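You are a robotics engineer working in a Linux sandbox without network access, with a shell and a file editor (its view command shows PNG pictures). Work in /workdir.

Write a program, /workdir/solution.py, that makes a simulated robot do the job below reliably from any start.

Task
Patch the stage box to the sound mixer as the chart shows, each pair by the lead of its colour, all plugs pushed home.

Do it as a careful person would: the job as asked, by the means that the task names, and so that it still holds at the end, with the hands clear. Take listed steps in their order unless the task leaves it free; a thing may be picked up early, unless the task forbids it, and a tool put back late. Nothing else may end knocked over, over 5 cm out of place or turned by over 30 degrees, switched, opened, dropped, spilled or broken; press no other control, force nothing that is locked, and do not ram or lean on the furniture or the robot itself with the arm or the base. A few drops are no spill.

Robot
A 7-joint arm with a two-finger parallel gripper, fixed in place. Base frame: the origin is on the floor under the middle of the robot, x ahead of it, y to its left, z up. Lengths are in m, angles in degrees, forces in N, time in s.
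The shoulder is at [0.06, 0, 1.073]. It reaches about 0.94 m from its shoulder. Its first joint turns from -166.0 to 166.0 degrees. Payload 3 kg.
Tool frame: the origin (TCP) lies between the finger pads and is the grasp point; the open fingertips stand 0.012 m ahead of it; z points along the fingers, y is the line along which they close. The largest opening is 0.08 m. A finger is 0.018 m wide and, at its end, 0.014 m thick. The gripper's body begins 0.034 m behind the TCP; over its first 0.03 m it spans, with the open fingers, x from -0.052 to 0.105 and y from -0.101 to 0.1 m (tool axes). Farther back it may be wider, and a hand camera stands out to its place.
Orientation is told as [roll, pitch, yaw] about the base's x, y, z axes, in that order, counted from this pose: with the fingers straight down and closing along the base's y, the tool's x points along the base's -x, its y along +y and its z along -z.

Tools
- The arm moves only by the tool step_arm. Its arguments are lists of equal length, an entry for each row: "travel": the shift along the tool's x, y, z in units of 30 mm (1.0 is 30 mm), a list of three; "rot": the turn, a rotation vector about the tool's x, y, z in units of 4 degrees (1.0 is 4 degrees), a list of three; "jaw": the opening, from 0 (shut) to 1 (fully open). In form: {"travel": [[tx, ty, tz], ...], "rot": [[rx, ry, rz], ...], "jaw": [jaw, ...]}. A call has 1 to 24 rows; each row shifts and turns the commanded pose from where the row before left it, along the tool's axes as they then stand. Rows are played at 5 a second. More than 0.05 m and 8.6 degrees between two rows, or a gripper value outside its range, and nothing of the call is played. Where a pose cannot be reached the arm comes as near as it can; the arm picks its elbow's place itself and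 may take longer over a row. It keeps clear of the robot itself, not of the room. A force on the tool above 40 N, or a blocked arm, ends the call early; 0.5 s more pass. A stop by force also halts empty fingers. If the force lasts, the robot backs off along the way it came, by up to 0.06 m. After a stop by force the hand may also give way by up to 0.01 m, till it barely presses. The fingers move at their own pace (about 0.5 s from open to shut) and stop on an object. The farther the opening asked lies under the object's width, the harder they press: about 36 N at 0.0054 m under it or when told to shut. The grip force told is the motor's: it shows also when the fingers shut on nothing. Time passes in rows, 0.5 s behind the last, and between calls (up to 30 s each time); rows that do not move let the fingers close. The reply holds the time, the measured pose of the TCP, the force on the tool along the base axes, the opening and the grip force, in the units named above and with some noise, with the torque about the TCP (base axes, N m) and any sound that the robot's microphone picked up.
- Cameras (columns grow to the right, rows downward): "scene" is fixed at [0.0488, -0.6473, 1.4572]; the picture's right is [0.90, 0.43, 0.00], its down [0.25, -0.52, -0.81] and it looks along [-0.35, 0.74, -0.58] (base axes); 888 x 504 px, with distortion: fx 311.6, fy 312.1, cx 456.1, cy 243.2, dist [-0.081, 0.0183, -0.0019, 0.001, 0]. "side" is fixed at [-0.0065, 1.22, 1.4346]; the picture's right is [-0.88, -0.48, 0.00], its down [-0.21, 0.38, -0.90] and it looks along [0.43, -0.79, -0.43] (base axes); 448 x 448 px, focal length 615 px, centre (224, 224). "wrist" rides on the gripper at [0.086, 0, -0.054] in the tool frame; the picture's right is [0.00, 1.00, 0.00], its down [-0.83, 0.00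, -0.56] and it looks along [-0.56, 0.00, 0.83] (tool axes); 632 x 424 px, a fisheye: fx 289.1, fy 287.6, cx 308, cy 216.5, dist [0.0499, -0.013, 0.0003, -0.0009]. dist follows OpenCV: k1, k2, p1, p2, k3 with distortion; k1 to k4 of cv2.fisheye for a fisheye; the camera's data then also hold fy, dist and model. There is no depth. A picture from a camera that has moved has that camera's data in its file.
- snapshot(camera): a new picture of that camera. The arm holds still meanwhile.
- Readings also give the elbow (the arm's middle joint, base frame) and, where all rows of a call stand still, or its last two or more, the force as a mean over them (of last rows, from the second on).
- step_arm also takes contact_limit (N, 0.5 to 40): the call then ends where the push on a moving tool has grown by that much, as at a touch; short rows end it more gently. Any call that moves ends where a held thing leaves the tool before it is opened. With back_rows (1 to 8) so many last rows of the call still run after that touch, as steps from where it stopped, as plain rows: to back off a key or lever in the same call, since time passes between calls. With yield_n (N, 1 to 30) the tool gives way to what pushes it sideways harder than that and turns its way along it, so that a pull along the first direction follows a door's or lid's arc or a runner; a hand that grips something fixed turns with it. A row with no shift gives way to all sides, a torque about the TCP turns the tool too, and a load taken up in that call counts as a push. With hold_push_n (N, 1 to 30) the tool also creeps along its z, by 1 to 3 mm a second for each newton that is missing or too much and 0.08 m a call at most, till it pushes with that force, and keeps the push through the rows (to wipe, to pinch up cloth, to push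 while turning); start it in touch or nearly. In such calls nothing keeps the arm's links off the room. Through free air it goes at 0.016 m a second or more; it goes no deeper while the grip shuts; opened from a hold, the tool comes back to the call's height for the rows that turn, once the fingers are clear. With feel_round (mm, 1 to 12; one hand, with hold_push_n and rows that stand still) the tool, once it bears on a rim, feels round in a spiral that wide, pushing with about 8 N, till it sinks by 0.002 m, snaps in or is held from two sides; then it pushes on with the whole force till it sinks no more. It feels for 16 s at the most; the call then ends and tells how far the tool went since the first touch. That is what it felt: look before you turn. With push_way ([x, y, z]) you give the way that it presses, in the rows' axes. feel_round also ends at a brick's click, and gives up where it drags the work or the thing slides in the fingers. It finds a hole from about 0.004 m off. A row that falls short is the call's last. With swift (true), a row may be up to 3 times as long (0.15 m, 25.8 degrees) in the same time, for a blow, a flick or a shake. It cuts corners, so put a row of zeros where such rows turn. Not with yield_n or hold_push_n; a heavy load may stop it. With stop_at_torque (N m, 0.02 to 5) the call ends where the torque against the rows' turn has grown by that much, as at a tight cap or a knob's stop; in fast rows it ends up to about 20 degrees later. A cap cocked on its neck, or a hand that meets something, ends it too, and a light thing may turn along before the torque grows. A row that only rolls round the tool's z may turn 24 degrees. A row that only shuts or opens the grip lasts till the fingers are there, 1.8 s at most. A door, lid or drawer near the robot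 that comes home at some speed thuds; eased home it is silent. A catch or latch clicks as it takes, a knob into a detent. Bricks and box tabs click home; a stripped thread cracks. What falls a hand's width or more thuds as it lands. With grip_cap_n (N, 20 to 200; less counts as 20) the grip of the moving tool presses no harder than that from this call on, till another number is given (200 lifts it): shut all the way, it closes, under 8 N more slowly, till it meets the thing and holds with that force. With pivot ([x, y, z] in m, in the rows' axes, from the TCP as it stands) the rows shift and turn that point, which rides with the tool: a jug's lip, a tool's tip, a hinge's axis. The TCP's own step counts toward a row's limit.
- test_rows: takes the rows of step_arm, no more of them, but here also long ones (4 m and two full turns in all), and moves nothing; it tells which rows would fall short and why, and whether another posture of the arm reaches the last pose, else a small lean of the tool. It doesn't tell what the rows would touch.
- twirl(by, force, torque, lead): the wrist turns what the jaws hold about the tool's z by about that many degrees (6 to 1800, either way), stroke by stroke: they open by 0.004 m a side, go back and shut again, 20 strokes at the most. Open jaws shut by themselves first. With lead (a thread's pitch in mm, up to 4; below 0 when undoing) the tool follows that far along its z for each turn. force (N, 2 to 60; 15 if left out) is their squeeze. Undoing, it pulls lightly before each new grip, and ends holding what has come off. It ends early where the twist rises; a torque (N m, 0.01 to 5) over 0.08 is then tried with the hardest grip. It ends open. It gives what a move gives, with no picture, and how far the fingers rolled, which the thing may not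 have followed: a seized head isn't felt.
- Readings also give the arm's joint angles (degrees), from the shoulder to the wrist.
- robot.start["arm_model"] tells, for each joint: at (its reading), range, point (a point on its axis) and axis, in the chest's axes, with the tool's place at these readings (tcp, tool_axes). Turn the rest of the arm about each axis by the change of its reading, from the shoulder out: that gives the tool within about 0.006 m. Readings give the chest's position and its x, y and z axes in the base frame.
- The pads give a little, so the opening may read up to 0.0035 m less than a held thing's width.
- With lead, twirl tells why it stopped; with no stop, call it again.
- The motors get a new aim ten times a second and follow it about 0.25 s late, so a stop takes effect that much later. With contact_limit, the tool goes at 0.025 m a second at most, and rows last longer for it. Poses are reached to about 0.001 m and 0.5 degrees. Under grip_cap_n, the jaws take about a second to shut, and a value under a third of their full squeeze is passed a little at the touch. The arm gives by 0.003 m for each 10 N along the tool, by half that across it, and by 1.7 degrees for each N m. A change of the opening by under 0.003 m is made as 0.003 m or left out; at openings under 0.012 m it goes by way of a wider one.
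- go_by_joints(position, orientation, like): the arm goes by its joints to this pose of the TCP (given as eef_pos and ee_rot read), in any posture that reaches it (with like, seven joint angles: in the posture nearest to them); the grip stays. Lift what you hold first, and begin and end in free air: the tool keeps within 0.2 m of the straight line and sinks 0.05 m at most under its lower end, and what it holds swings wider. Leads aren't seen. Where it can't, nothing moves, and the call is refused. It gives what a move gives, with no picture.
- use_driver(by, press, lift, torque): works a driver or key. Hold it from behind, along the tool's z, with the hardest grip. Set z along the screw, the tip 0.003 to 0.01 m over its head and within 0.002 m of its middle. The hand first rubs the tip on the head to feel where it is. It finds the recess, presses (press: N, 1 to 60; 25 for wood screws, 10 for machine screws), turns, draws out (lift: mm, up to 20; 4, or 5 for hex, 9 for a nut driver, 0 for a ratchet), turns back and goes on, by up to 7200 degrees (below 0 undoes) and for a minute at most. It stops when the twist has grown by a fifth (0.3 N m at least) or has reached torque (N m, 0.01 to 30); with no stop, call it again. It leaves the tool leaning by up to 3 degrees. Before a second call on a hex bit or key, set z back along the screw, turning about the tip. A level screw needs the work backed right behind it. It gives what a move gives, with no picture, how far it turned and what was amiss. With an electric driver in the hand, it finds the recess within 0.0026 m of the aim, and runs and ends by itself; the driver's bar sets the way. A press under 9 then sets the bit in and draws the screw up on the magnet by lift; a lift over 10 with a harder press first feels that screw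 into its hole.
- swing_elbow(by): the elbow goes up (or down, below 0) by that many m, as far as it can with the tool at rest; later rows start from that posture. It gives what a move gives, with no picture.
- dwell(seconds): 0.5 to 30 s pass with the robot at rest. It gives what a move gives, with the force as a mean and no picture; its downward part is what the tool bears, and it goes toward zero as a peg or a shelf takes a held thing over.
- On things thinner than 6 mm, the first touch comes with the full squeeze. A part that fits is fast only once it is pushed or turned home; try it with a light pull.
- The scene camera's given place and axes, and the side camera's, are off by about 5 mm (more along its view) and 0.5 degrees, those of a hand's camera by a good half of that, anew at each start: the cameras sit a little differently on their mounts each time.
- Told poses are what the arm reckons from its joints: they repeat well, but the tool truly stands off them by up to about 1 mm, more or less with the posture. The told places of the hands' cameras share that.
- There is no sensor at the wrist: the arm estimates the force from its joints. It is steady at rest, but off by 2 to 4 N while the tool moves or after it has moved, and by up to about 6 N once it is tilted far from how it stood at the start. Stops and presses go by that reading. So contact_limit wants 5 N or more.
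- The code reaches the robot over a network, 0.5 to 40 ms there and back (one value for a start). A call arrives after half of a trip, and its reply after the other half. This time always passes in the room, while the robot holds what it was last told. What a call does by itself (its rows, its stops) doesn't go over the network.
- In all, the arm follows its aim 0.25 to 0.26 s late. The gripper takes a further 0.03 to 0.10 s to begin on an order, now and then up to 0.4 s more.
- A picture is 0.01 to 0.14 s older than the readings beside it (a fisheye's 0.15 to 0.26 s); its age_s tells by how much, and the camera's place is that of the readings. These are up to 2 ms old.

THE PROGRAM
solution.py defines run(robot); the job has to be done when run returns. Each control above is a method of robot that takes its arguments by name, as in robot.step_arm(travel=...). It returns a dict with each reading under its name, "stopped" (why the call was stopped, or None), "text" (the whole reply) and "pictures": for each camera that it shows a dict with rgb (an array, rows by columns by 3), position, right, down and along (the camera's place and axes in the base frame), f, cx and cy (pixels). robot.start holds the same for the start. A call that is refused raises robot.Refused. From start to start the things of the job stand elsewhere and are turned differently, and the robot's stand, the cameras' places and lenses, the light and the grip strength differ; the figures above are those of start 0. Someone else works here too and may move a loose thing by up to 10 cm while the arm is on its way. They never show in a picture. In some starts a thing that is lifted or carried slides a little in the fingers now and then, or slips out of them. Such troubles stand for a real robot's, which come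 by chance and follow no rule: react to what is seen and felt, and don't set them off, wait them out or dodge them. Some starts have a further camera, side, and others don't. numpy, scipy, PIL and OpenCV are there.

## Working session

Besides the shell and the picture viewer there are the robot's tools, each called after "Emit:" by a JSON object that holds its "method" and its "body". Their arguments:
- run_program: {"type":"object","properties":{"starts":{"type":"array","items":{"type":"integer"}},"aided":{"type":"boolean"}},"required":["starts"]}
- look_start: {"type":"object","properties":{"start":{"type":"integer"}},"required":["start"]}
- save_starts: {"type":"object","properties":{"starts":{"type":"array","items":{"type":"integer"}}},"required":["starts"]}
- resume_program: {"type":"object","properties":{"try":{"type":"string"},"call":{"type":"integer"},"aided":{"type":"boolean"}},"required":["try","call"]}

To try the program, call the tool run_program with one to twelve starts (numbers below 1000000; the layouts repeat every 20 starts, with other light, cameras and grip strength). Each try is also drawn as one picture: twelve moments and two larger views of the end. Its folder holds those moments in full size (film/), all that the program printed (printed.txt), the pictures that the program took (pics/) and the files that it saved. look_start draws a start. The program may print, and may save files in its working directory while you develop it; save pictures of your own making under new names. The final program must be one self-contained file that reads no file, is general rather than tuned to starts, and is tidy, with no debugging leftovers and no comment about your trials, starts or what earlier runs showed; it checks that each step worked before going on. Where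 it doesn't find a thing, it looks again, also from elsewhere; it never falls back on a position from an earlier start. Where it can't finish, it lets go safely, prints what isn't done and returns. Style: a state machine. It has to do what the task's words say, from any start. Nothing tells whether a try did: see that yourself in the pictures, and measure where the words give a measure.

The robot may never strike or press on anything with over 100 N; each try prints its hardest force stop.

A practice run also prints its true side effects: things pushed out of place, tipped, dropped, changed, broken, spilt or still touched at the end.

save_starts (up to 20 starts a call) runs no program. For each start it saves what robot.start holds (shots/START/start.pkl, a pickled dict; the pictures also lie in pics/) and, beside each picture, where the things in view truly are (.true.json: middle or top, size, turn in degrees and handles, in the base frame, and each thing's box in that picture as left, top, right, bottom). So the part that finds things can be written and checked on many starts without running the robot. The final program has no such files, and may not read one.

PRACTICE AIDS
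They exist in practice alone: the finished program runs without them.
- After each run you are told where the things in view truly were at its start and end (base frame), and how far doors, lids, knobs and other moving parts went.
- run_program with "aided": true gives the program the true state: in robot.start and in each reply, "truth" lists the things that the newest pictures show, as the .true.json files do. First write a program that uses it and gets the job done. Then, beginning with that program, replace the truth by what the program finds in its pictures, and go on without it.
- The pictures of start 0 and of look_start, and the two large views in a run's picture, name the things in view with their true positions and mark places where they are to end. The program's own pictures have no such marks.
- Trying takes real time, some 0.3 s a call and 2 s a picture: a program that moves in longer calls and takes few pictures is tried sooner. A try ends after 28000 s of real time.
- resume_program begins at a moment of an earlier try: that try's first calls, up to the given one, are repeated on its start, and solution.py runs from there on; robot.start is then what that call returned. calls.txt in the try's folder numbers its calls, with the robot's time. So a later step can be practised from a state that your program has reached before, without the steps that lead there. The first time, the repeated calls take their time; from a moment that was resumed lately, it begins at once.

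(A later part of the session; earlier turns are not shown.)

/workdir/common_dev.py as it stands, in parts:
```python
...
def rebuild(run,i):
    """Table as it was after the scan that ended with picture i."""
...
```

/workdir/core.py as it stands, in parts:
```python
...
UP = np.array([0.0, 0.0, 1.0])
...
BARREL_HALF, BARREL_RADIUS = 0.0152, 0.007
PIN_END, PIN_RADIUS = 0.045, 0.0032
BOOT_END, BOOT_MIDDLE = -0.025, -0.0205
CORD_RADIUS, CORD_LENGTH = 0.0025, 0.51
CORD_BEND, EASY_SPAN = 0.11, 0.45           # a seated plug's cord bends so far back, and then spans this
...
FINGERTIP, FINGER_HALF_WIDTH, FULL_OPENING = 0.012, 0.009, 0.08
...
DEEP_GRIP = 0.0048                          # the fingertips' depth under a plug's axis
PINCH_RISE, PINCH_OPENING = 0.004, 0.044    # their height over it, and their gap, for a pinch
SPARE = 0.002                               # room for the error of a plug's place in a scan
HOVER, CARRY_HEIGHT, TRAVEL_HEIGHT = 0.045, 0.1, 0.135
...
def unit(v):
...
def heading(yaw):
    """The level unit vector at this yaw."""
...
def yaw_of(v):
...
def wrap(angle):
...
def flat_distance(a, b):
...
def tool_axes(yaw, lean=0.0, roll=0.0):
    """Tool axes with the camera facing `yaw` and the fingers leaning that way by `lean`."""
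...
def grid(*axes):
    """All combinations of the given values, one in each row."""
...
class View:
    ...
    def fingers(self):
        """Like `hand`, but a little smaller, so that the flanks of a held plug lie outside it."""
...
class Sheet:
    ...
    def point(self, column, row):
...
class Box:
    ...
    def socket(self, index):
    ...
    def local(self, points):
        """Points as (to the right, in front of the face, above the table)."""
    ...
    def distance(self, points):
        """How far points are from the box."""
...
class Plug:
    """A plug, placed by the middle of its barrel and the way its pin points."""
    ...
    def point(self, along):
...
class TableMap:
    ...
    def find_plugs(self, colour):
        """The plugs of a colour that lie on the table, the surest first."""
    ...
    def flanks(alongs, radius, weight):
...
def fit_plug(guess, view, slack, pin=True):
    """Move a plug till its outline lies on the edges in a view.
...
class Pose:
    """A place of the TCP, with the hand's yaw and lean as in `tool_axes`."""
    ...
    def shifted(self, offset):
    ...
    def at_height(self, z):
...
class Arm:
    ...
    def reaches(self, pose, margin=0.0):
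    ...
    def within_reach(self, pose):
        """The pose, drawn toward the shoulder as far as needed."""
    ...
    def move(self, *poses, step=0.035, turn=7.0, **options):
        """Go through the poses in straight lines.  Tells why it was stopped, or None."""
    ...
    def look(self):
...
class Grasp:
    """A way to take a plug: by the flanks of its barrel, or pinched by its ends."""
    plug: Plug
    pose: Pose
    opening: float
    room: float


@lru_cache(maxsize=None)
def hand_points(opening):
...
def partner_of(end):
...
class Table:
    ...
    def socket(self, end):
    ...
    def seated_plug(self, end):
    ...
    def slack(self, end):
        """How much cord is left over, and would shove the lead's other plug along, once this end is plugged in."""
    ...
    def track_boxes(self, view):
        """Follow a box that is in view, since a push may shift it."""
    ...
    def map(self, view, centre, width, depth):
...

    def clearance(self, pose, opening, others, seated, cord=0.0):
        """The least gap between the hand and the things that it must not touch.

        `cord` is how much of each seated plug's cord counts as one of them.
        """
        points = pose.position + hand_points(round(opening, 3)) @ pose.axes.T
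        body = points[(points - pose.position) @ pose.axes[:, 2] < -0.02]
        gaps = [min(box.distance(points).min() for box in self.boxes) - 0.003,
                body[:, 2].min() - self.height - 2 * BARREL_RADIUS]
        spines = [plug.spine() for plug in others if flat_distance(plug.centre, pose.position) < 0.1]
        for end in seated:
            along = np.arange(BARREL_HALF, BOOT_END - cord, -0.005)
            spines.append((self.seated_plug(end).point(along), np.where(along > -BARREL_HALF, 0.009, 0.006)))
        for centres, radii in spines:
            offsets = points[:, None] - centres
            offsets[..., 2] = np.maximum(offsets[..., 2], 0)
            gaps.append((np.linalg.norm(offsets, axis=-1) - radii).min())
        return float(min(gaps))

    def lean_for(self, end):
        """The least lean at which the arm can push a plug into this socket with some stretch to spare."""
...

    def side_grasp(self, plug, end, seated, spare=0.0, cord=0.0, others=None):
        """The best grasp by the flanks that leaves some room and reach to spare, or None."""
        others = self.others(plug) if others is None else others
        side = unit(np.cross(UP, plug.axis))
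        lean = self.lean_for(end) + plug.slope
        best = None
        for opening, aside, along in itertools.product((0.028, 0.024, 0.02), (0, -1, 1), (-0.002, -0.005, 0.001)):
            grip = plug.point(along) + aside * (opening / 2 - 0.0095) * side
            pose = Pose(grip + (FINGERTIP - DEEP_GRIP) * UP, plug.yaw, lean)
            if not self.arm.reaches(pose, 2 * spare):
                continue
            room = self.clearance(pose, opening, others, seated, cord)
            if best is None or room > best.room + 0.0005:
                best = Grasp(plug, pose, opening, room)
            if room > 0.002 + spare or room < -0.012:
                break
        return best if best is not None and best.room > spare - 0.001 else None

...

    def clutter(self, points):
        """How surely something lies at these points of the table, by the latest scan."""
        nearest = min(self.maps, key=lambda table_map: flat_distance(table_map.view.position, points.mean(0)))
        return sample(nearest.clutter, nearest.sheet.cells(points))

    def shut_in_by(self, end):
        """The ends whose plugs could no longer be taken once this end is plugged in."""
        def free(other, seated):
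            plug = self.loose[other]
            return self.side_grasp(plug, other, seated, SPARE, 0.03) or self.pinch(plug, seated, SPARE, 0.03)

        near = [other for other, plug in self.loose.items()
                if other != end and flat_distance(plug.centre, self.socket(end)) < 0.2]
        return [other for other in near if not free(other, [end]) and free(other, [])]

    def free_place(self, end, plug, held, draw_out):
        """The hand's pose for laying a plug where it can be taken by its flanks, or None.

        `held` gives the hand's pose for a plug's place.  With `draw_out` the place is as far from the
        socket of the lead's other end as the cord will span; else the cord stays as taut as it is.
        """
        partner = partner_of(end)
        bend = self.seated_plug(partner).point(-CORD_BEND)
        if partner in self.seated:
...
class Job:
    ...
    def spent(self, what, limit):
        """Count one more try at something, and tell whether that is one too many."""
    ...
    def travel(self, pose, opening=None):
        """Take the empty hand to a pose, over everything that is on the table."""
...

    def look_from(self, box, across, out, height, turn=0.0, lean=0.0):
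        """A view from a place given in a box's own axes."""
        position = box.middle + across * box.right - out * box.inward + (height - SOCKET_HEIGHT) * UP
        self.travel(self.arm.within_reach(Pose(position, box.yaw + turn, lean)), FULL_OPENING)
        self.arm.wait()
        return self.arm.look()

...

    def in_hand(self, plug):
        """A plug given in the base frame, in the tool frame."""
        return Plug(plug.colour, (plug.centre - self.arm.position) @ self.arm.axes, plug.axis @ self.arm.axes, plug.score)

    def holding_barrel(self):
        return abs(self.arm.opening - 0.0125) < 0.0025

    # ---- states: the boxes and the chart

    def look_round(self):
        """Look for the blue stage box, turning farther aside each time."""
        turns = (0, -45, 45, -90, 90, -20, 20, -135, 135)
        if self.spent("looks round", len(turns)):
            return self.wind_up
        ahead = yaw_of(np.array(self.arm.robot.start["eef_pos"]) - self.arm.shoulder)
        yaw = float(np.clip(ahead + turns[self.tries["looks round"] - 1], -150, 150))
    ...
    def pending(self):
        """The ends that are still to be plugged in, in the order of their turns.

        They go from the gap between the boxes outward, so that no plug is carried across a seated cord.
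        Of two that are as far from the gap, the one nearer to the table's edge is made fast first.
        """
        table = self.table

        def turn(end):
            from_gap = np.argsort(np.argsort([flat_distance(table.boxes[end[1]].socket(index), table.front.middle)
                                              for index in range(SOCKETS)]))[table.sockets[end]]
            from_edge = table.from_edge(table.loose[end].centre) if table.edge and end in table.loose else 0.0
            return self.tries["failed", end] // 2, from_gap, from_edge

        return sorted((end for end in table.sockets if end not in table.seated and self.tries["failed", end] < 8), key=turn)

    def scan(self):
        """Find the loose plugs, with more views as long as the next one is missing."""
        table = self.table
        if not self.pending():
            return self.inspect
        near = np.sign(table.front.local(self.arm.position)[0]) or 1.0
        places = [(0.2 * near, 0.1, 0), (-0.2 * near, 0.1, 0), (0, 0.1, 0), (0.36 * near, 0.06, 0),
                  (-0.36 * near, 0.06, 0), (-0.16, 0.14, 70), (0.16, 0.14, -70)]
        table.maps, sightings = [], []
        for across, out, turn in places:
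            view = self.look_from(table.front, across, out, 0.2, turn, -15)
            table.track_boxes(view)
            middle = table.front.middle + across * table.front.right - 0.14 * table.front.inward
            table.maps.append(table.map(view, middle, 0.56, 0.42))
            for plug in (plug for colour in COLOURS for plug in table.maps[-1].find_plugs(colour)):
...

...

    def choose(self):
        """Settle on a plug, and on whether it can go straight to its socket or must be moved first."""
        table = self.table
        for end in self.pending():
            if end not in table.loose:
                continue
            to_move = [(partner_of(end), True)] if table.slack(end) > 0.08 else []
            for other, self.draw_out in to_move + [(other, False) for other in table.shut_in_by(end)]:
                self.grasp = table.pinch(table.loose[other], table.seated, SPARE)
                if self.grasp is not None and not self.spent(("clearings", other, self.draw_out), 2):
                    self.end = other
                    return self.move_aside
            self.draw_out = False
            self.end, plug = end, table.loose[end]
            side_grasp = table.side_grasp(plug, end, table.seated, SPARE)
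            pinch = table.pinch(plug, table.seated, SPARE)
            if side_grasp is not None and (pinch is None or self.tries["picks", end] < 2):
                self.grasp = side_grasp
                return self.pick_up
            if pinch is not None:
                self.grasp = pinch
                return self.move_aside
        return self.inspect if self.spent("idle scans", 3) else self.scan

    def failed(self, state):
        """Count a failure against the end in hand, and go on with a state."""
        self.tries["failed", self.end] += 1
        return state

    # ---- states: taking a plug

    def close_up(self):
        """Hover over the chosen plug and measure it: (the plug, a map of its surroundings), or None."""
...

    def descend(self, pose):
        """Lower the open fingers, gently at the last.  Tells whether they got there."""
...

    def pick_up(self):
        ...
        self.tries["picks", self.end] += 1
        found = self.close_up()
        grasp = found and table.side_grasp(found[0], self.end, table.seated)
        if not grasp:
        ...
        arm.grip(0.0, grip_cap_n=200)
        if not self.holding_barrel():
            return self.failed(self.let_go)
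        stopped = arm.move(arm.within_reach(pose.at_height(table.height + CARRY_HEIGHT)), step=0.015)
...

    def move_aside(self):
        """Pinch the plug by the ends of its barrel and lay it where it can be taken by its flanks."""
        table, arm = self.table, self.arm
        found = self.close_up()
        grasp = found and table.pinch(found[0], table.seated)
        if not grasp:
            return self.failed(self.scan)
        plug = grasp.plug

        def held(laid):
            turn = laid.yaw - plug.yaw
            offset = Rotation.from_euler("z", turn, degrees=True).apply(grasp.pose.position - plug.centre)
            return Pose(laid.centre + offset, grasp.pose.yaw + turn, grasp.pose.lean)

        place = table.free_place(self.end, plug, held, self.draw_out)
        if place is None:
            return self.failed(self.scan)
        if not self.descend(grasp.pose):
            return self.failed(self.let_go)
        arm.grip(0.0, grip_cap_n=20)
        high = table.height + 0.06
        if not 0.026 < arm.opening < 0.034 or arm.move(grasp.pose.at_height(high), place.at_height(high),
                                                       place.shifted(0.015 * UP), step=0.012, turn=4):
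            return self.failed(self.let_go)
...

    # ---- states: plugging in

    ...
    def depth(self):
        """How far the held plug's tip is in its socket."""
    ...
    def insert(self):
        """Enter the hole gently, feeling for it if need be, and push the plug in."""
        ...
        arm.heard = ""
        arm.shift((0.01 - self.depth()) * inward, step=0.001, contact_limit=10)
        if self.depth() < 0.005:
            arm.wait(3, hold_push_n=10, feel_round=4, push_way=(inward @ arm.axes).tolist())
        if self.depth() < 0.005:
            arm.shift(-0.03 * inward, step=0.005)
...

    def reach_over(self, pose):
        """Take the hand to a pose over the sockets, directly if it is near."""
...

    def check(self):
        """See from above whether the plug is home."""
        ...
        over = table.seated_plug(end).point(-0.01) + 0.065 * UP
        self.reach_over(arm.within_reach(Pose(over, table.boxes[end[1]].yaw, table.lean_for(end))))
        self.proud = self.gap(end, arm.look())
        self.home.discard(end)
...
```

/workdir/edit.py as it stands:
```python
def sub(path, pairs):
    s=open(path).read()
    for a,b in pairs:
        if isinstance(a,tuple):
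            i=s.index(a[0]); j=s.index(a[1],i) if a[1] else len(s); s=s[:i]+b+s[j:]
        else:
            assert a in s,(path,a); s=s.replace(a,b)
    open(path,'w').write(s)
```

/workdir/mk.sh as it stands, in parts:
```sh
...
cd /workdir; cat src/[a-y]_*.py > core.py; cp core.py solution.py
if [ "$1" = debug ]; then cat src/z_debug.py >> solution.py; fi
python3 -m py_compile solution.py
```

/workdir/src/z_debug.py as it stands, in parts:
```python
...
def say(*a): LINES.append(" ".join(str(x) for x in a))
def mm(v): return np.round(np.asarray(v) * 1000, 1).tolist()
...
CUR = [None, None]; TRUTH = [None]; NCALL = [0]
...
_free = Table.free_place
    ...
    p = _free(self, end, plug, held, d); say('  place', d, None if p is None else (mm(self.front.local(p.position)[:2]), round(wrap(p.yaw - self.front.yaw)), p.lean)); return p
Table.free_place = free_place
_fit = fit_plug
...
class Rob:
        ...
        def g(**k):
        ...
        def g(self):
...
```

View /workdir/view/a.png

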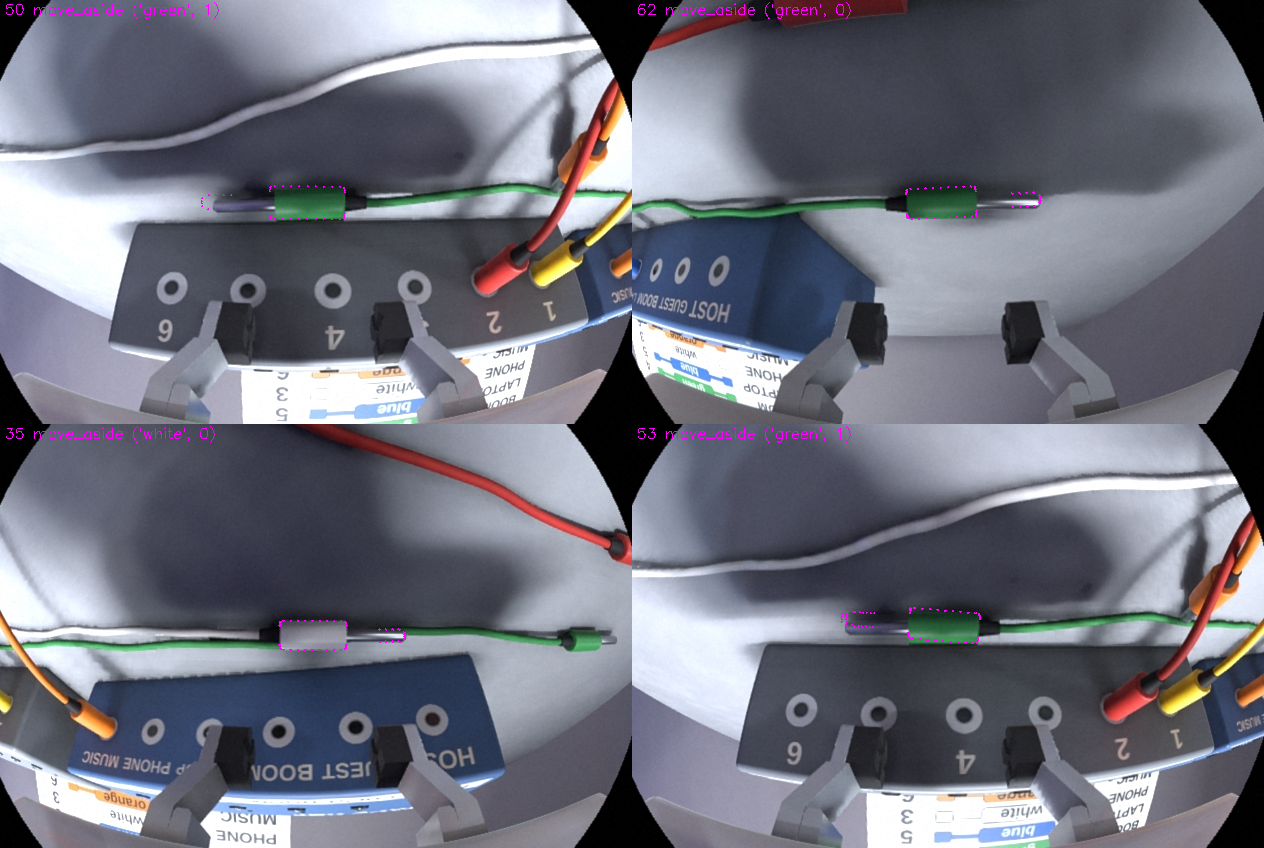

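```bash
cd /workdir && cat > /tmp/e.py <<'E'
import sys; sys.path.insert(0,'/workdir')
from edit import sub
sub('src/f_room.py',[
(('    """A way to take a plug: by','@lru_cache'),'''    """A way to take a plug, with the plug as it will lie between the shut fingers."""
    plug: Plug
    pose: Pose
    opening: float
    room: float

    def fits(self, opening):
        """Whether the shut fingers' opening is that of this grasp."""
        return abs(opening - (0.03 if self.opening == PINCH_OPENING else 0.0125)) < 0.003

    def pose_for(self, laid):
        """The hand's pose that puts the plug in another place."""
        turn = laid.yaw - self.plug.yaw
        offset = Rotation.from_euler("z", turn, degrees=True).apply(self.pose.position - self.plug.centre)
        return Pose(laid.centre + offset, self.pose.yaw + turn, self.pose.lean)


'''),
(("    def clearance(self","        points = pose.position"),'''    def clearance(self, pose, opening, others):
        """The least gap between the hand and the things that it must not touch."""
'''),
(("        for end in seated:\n            along","        for centres, radii"),'''        along = np.arange(BARREL_HALF, BOOT_END, -0.005)
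        spines += [(self.seated_plug(end).point(along), np.where(along > -BARREL_HALF, 0.009, 0.006))
                   for end in self.seated if flat_distance(self.socket(end), pose.position) < 0.15]
'''),
(("    def side_grasp(self","    def clutter(self"),'''    def best_grasp(self, ways, others, spare):
        """The first of some grasps that has ample room, or else the roomiest, or None."""
        best = None
        for plug, pose, opening in ways:
            if self.arm.reaches(pose, 2 * spare):
                room = self.clearance(pose, opening, others)
                if best is None or room > best.room + 0.0005:
                    best = Grasp(plug, pose, opening, room)
                if room > 0.002 + spare:
                    break
        return best if best is not None and best.room > spare - 0.001 else None

    def side_grasp(self, plug, end, spare=0.0, others=None):
        """A grasp by the flanks with which the plug can be pushed into its socket, or None."""
        side, lean = unit(np.cross(UP, plug.axis)), self.lean_for(end) + plug.slope

        def ways():
            for opening, aside, along in itertools.product((0.028, 0.024, 0.02), (0, -1, 1), (-0.002, -0.005, 0.001)):
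                grip = plug.point(along) + aside * (opening / 2 - 0.0095) * side
                yield plug, Pose(grip + (FINGERTIP - DEEP_GRIP) * UP, plug.yaw, lean), opening

        return self.best_grasp(ways(), self.others(plug) if others is None else others, spare)

    def any_grasp(self, plug, spare=0.0):
        """A grasp that is good enough to move the plug: by the ends of its barrel or by its flanks, or None."""
        def stances(turn):
            if heading(plug.yaw + turn) @ self.front.inward < 0:
                turn += 180
            return [(turn, lean) for lean in (0, 10, 18, 24)] + [(turn + 180, lean) for lean in (0, -10, -20, -30)]

        def ways():
            for skew in (0, -10, 10, -20, 20):
                squared = Plug(plug.colour, plug.centre, heading(plug.yaw + skew))
                for aside, (turn, lean) in itertools.product((0, -0.003, 0.003), stances(90)):
                    axes = tool_axes(squared.yaw + turn, lean)
                    position = plug.centre - (FINGERTIP + PINCH_RISE) * axes[:, 2] + aside * axes[:, 0]
                    position[2] += BARREL_HALF * abs(plug.axis[2])
                    yield squared, Pose(position, squared.yaw + turn, lean), PINCH_OPENING
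                for turn, lean in stances(0):
                    axes = tool_axes(squared.yaw + turn, lean)
                    tip = plug.centre + (FINGER_HALF_WIDTH * abs(axes[2, 0]) - DEEP_GRIP) * UP
                    yield squared, Pose(tip - FINGERTIP * axes[:, 2], squared.yaw + turn, lean), 0.027

        return self.best_grasp(ways(), self.others(plug), spare)

'''),
(("    def shut_in_by(self",None),'''    def in_the_way(self, end):
        """The ends whose plugs this end's plug would shut in, or its cord would sweep against the box."""
        box, width = self.boxes[end[1]], 0.13 if partner_of(end) in self.seated else 0.075
        return [other for other, plug in self.loose.items() if other != end and box.distance(plug.centre) < 0.1
                and np.abs((plug.spine()[0] - self.socket(end)) @ box.right).min() < width - 0.025]

    def awkwardness(self, laid, end, source, others):
        """How ill a place suits a plug whose cord comes from `source`, as a length."""
        from_boxes = min(box.distance(laid.centre) for box in self.boxes)
        own_socket = self.front.local(self.socket(end))[0]
        past_socket = np.sign(own_socket) * (self.front.local(laid.centre)[0] - own_socket)
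        spine = laid.spine()[0]
        beside = laid.centre + grid([-0.008, 0, 0.008], np.linspace(-0.016, 0.016, 11)) @ [laid.axis, np.cross(UP, laid.axis)]
        cord = laid.centre + np.outer(np.arange(0.03, 0.2, 0.01), unit((source - laid.centre) * [1, 1, 0]))
        gap, cord_gap = 0.04, 0.03
        for other in others:
            gap = min(gap, np.linalg.norm(spine[:, None] - other.point([BOOT_END, 0, 0.02, PIN_END]), axis=-1).min())
            cord_gap = min(cord_gap, np.linalg.norm(cord - other.centre, axis=-1).min())
        return (0.15 * self.clutter(spine).mean() + 0.1 * self.clutter(beside).mean() - 4 * gap - 4 * cord_gap
                + 2 * max(0.15 - from_boxes, 0) + 2 * max(0.05 - self.from_edge(laid.centre), 0)
                + 1.5 * max(0.02 - past_socket, 0))

    def free_place(self, end, grasp, draw_out):
        """The hand's pose for laying a plug where it can be taken by its flanks, or None.

        With `draw_out` the place is as far from the socket of the lead's other end
        as the cord will span; else the cord stays as taut as it is.
        """
        plug, partner, others = grasp.plug, partner_of(end), self.others(grasp.plug)
        bend = self.seated_plug(partner).point(-CORD_BEND)
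        if partner in self.seated:
            source = bend
        else:
            source = self.loose[partner].centre if partner in self.loose else plug.point(-CORD_LENGTH)
        anchor, span = (bend, EASY_SPAN) if draw_out else (source, flat_distance(plug.centre, source))
        swing = 0.5 * np.clip(wrap(plug.yaw - yaw_of(plug.centre - source)), -40, 40)
        side = np.sign(self.front.local(self.socket(end))[0])
        places = []
        for across, from_edge in grid(np.arange(0.1, 0.431, 0.015), np.arange(0.025, 0.2, 0.005)):
            centre = self.edge.middle + side * across * self.edge.right + from_edge * self.edge.inward
            centre[2] = self.height + BARREL_RADIUS
            pull = flat_distance(centre, anchor) - span
            if pull < max(EASY_SPAN - span, 0) + 0.06:
                laid = Plug(plug.colour, centre, heading(yaw_of(centre - source) + swing))
                cost = (0.5 * flat_distance(centre, plug.centre) + 0.5 * abs(from_edge - self.from_edge(plug.centre))
                        + (1 + draw_out) * abs(pull) + self.awkwardness(laid, end, source, others))
                places.append((cost, laid))
        best_places = [laid for _, laid in sorted(places, key=lambda place: place[0])[:80]]
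        for springs, place, turn in itertools.product(((0, -12, 12), (0,)), best_places, (0, -15, 15, -30, 30)):
            laid = [Plug(place.colour, place.centre, heading(place.yaw + turn + spring)) for spring in springs]
            pose = grasp.pose_for(laid[0])
            if (self.arm.reaches(pose) and self.clearance(pose, grasp.opening, others) > 0.002
                    and all(self.side_grasp(each, end, SPARE, others) for each in laid)):
                return pose
        return None


''')])
sub('src/g_job.py',[
('''self.tries["failed", end] // 2''','''self.tries["failed", end] // 4'''),('''self.tries["failed", end] < 8''','''self.tries["failed", end] < 12'''),
(("        places = [(0.2 * near","            table.track_boxes(view)"),'''        places = [(0.2 * near, 0.1, 0.2, 0, -15), (-0.2 * near, 0.1, 0.2, 0, -15), (-0.36 * near, 0.08, 0.2, 0, -15),
                  (0, 0.1, 0.2, 0, -15), (0.36 * near, 0.08, 0.2, 0, -15),
                  (0.18 * near, 0.08, 0.14, 0, 10), (-0.18 * near, 0.08, 0.14, 0, 10),
                  (-0.16, 0.14, 0.2, 70, -15), (0.16, 0.14, 0.2, -70, -15)]
        table.maps, sightings = [], []
        for across, *stance in places:
            view = self.look_from(table.front, across, *stance)
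'''),
(("    def choose(self):","    def failed(self"),'''    def choose(self):
        """Settle on a plug, and on whether it or another one must be moved aside first."""
        table, pending = self.table, self.pending()
        next_ends = [end for k, end in enumerate(pending) if all(earlier[1] != end[1] for earlier in pending[:k])]
        for end, choosy in [(end, True) for end in next_ends] + [(end, False) for end in pending]:
            if end not in table.loose:
                continue
            chores = [(partner_of(end), True)] if table.slack(end) > 0.08 else []
            chores += [(other, False) for other in table.in_the_way(end)]
            chores = [chore for chore in chores if self.tries["chores", end, chore] < 3]
            for chore in chores:
                if self.plan_move(*chore):
                    self.tries["chores", end, chore] += 1
                    return self.move_aside
            if chores and choosy:
                continue
            grasp = table.side_grasp(table.loose[end], end, SPARE)
            if (grasp is None or self.tries["picks", end] >= 2) and self.plan_move(end, False):
                return self.move_aside
            if grasp is not None:
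                self.end, self.grasp = end, grasp
                return self.pick_up
        return self.inspect if self.spent("idle scans", 3) else self.scan

    def plan_move(self, end, draw_out):
        """Get ready to move this end's plug aside.  Tells whether there is a grasp and a place for that."""
        self.end, self.draw_out = end, draw_out
        self.grasp = self.table.any_grasp(self.table.loose[end], SPARE / 2)
        return self.grasp is not None and self.table.free_place(end, self.grasp, draw_out) is not None

'''),
(("    def close_up(self):","    def descend(self"),'''    def close_up(self, pose):
        """Measure the chosen plug from a pose over it: (the plug, a map of its surroundings), or None."""
        guess = self.table.loose[self.end]
        if self.travel(pose, self.grasp.opening):
            return None
        view = self.arm.look()
        near = self.table.map(view, guess.centre, 0.2, 0.2)
        plugs = [plug for plug in near.find_plugs(guess.colour)
                 if plug.score > 0.35 and flat_distance(plug.centre, guess.centre) < 0.025 and plug.axis @ guess.axis > 0.8]
        if not plugs:
            return None
        lying = fit_plug(plugs[0], view, np.array([0.002, 0.002, 1e-5, 6.0, 0.01]))
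        raised = fit_plug(plugs[0], view, np.array([0.003, 0.003, 0.003, 6.0, 3.0]))
        return (raised if raised.centre[2] > lying.centre[2] + 0.0015 and raised.score > lying.score else lying), near

'''),
('''        found = self.close_up()
        grasp = found and table.side_grasp(found[0], self.end, table.seated)''','''        found = self.close_up(self.grasp.pose.shifted(HOVER * UP))
        grasp = found and table.side_grasp(found[0], self.end)'''),
("        if not self.holding_barrel():\n            return self.failed(self.let_go)","        if not grasp.fits(arm.opening):\n            return self.failed(self.let_go)"),
("        if not self.holding_barrel():\n            return False","        if not self.grasp.fits(self.arm.opening):\n            return False"),
(("    def holding_barrel","    # ---- states: the boxes"),""),
(("    def move_aside(self):","    # ---- states: plugging in"),'''    def move_aside(self):
        """Take the plug in any way that there is room for, and lay it where it can be taken by its flanks."""
        table, arm = self.table, self.arm
        over = table.loose[self.end].centre - 0.02 * table.front.inward + 0.07 * UP
        found = self.close_up(arm.within_reach(Pose(over, table.front.yaw)))
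        grasp = found and table.any_grasp(found[0])
        place = grasp and table.free_place(self.end, grasp, self.draw_out)
        if not place:
            return self.failed(self.scan)
        self.grasp = grasp
        if self.reach_over(grasp.pose.shifted(HOVER * UP), grasp.opening) or not self.descend(grasp.pose):
            return self.failed(self.let_go)
        arm.grip(0.0, grip_cap_n=20)
        high = table.height + 0.06
        clear = grasp.pose.shifted(0.03 * unit(place.position - grasp.pose.position)).at_height(high)
        if not grasp.fits(arm.opening) or arm.move(grasp.pose.shifted(0.008 * UP), clear, place.at_height(high),
                                                   place.shifted(0.015 * UP), step=0.012, turn=4):
            return self.failed(self.let_go)
        arm.move(place.shifted(0.001 * UP), step=0.003, contact_limit=7)
        self.tries["picks", self.end] = 0
        return self.failed(self.let_go) if self.spent(("moves", self.end), 2) else self.let_go

'''),
(("    def reach_over(self","    def check(self"),""),
("    def look_from(self",'''    def reach_over(self, pose, opening):
        """Like `travel`, but by the direct way if the hand is nearly there."""
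        if flat_distance(self.arm.position, pose.position) > 0.06 or abs(wrap(self.arm.pose.yaw - pose.yaw)) > 35:
            return self.travel(pose, opening)
        self.arm.asked_opening = opening
        return self.arm.move(pose, step=0.015)

    def look_from(self'''),
("table.lean_for(end))))\n        self.proud","table.lean_for(end))), 0.022)\n        self.proud"),
("step=0.001, contact_limit=10)\n        if self.depth() < 0.005:","step=0.001, contact_limit=12)\n        if self.depth() < 0.004:"),
("(inward @ arm.axes).tolist())\n        if self.depth() < 0.005:","(inward @ arm.axes).tolist())\n        if self.depth() < 0.004:"),
])
sub('src/z_debug.py',[(("def free_place(self","Table.free_place = "),'''def free_place(self, end, g, d):
    t = time.process_time(); p = _free(self, end, g, d)
    if CUR[0] != 'choose' or p is None: say('  place', end, d, f"grasp op{g.opening} yaw{wrap(g.pose.yaw - self.front.yaw):.0f} lean{g.pose.lean} room{g.room*1000:.1f} ->", None if p is None else (mm(self.front.local(p.position)[:2]), round(wrap(p.yaw - self.front.yaw))), f"{time.process_time() - t:.1f}s")
    return p
''')])
E
python /tmp/e.py; ./mk.sh debug; cat > t17.py <<'E'
from common_dev import *
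from core import *
import sys,time
for spec in sys.argv[1:]:
    run,i=spec.split(':'); L,V,T=rebuild(run,int(i)); print(spec,'seated',sorted(e[0][0]+str(e[1]) for e in T.seated))
    for e,p in T.loose.items():
        t=time.time(); g=T.any_grasp(p,SPARE/2); pl=g and T.free_place(e,g,False); a=T.front.local(p.centre)*1000
        print(f"  {e[0][0]}{e[1]} ({a[0]:.0f},{a[1]:.0f},{wrap(p.yaw-T.front.yaw):.0f}) side={bool(T.side_grasp(p,e,SPARE))} slack {T.slack(e)*1000:.0f}", g and f"op{g.opening} yaw{wrap(g.pose.yaw-T.front.yaw):.0f} lean{g.pose.lean} room{g.room*1000:.1f}", pl and (np.round(T.front.local(pl.position)[:2]*1000).tolist(),round(wrap(pl.yaw-T.front.yaw))), [o[0][0]+str(o[1]) for o in T.in_the_way(e)], f"{time.time()-t:.1f}s")
E
python t17.py 011_start0:22 011_start0:49 011_start3:61
```

```text
011_start0:22 seated ['y1']
  r0 (-348,102,88) side=True slack -6 op0.044 yaw-2 lean0 room40.5 ([-403.0, 97.0], -2) ['w0'] 0.3s
  r1 (214,106,-92) side=True slack 1 op0.044 yaw-2 lean0 room13.1 ([218.0, 146.0], -5) [] 0.2s
  o0 (-297,195,91) side=True slack 202 op0.044 yaw1 lean0 room43.0 ([-281.0, 230.0], 12) [] 0.3s
  o1 (200,59,-32) side=False slack -112 op0.027 yaw148 lean-30 room6.5 ([258.0, 153.0], 115) ['g1'] 0.2s
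  y0 (-398,156,81) side=True slack 0 op0.044 yaw-9 lean0 room43.0 ([-402.0, 177.0], 0) ['w0'] 0.3s
  g0 (-375,30,86) side=True slack 87 op0.044 yaw-4 lean10 room9.2 ([-418.0, 75.0], 2) ['w0'] 0.3s
  g1 (186,24,-85) side=False slack -113 op0.044 yaw-175 lean-10 room0.3 ([188.0, 149.0], -175) ['o1'] 0.2s
  b0 (-185,164,91) side=True slack -49 op0.044 yaw1 lean0 room43.0 ([-191.0, 213.0], 5) ['w0'] 0.1s
  b1 (374,176,-85) side=True slack 43 op0.044 yaw5 lean0 room43.0 ([369.0, 204.0], -1) ['o1', 'g1'] 0.3s
  w0 (-195,44,87) side=False slack -1 op0.044 yaw-3 lean18 room4.0 ([-192.0, 128.0], 5) [] 0.1s
  w1 (366,76,-94) side=True slack 105 op0.044 yaw-4 lean0 room43.0 ([412.0, 93.0], -5) ['o1', 'g1'] 0.3s
011_start0:49 seated ['b0', 'o0', 'r1', 'w0', 'y1']
  r0 (-356,104,84) side=True slack 0 op0.044 yaw-6 lean0 room40.2 ([-403.0, 112.0], -3) ['g0'] 0.2s
  o1 (70,65,33) side=False slack 0 op0.027 yaw13 lean24 room3.1 ([258.0, 147.0], -76) ['g1'] 0.3s
  y0 (-396,157,79) side=True slack 0 op0.044 yaw-11 lean0 room42.4 ([-386.0, 187.0], 0) [] 0.3s
  g0 (-375,30,86) side=True slack 87 op0.044 yaw-4 lean10 room9.7 ([-418.0, 75.0], 2) [] 0.3s
  g1 (186,23,-89) side=False slack -113 op0.044 yaw1 lean24 room4.1 ([188.0, 153.0], 3) [] 0.1s
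  b1 (336,194,-81) side=True slack 0 op0.044 yaw9 lean0 room43.0 ([338.0, 164.0], 4) ['g1'] 0.2s
  w1 (379,75,-99) side=True slack 0 op0.044 yaw-9 lean0 room42.0 ([382.0, 108.0], -6) ['o1', 'g1'] 0.3s
011_start3:61 seated ['b0', 'o0', 'r1', 'w0', 'w1', 'y1']
  r0 (-364,125,97) side=True slack 0 op0.044 yaw7 lean0 room23.1 ([-367.0, 154.0], 7) ['g0'] 0.2s
  o1 (433,111,-77) side=True slack 0 op0.044 yaw13 lean0 room29.3 ([421.0, 141.0], 1) ['g1'] 0.3s
  y0 (-377,228,89) side=True slack 0 op0.044 yaw-1 lean0 room43.0 ([-377.0, 195.0], 2) [] 0.3s
  g0 (-351,83,93) side=True slack 89 op0.044 yaw3 lean10 room24.9 ([-333.0, 178.0], 15) [] 0.3s
  g1 (207,11,-86) side=False slack -82 op0.044 yaw-176 lean-20 room4.8 ([211.0, 164.0], 171) [] 0.3s
  b1 (347,83,-83) side=True slack 0 op0.044 yaw7 lean0 room34.7 ([347.0, 149.0], -3) ['g1'] 0.5s
```

```bash
cd /workdir && wc -l src/*.py && cat mk.sh tr.sh
```

```text
  277 src/a_head.py
  195 src/b_boxes.py
  105 src/c_chart.py
  205 src/d_plugs.py
  138 src/e_arm.py
  237 src/f_room.py
  470 src/g_job.py
   91 src/z_debug.py
 1718 total
#!/bin/bash
cd /workdir; cat src/[a-y]_*.py > core.py; cp core.py solution.py
if [ "$1" = debug ]; then cat src/z_debug.py >> solution.py; fi
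python3 -m py_compile solution.py
#!/bin/bash
# compact trace: tr.sh RUN [from-line count]
grep -E "^(pick_up|move_aside|press|put_back|inspect|wind_up|Traceback)|^   [a-z][01]:|place|untwist|edge|SHORT|stop=stopped|track" runs/$1*/trace.txt | sed -E 's/:[01]\.[0-9]+\(/(/g; s/ call[0-9]+ t[0-9]+//; s/; the commanded.*//' | cut -c1-${2:-220}
```

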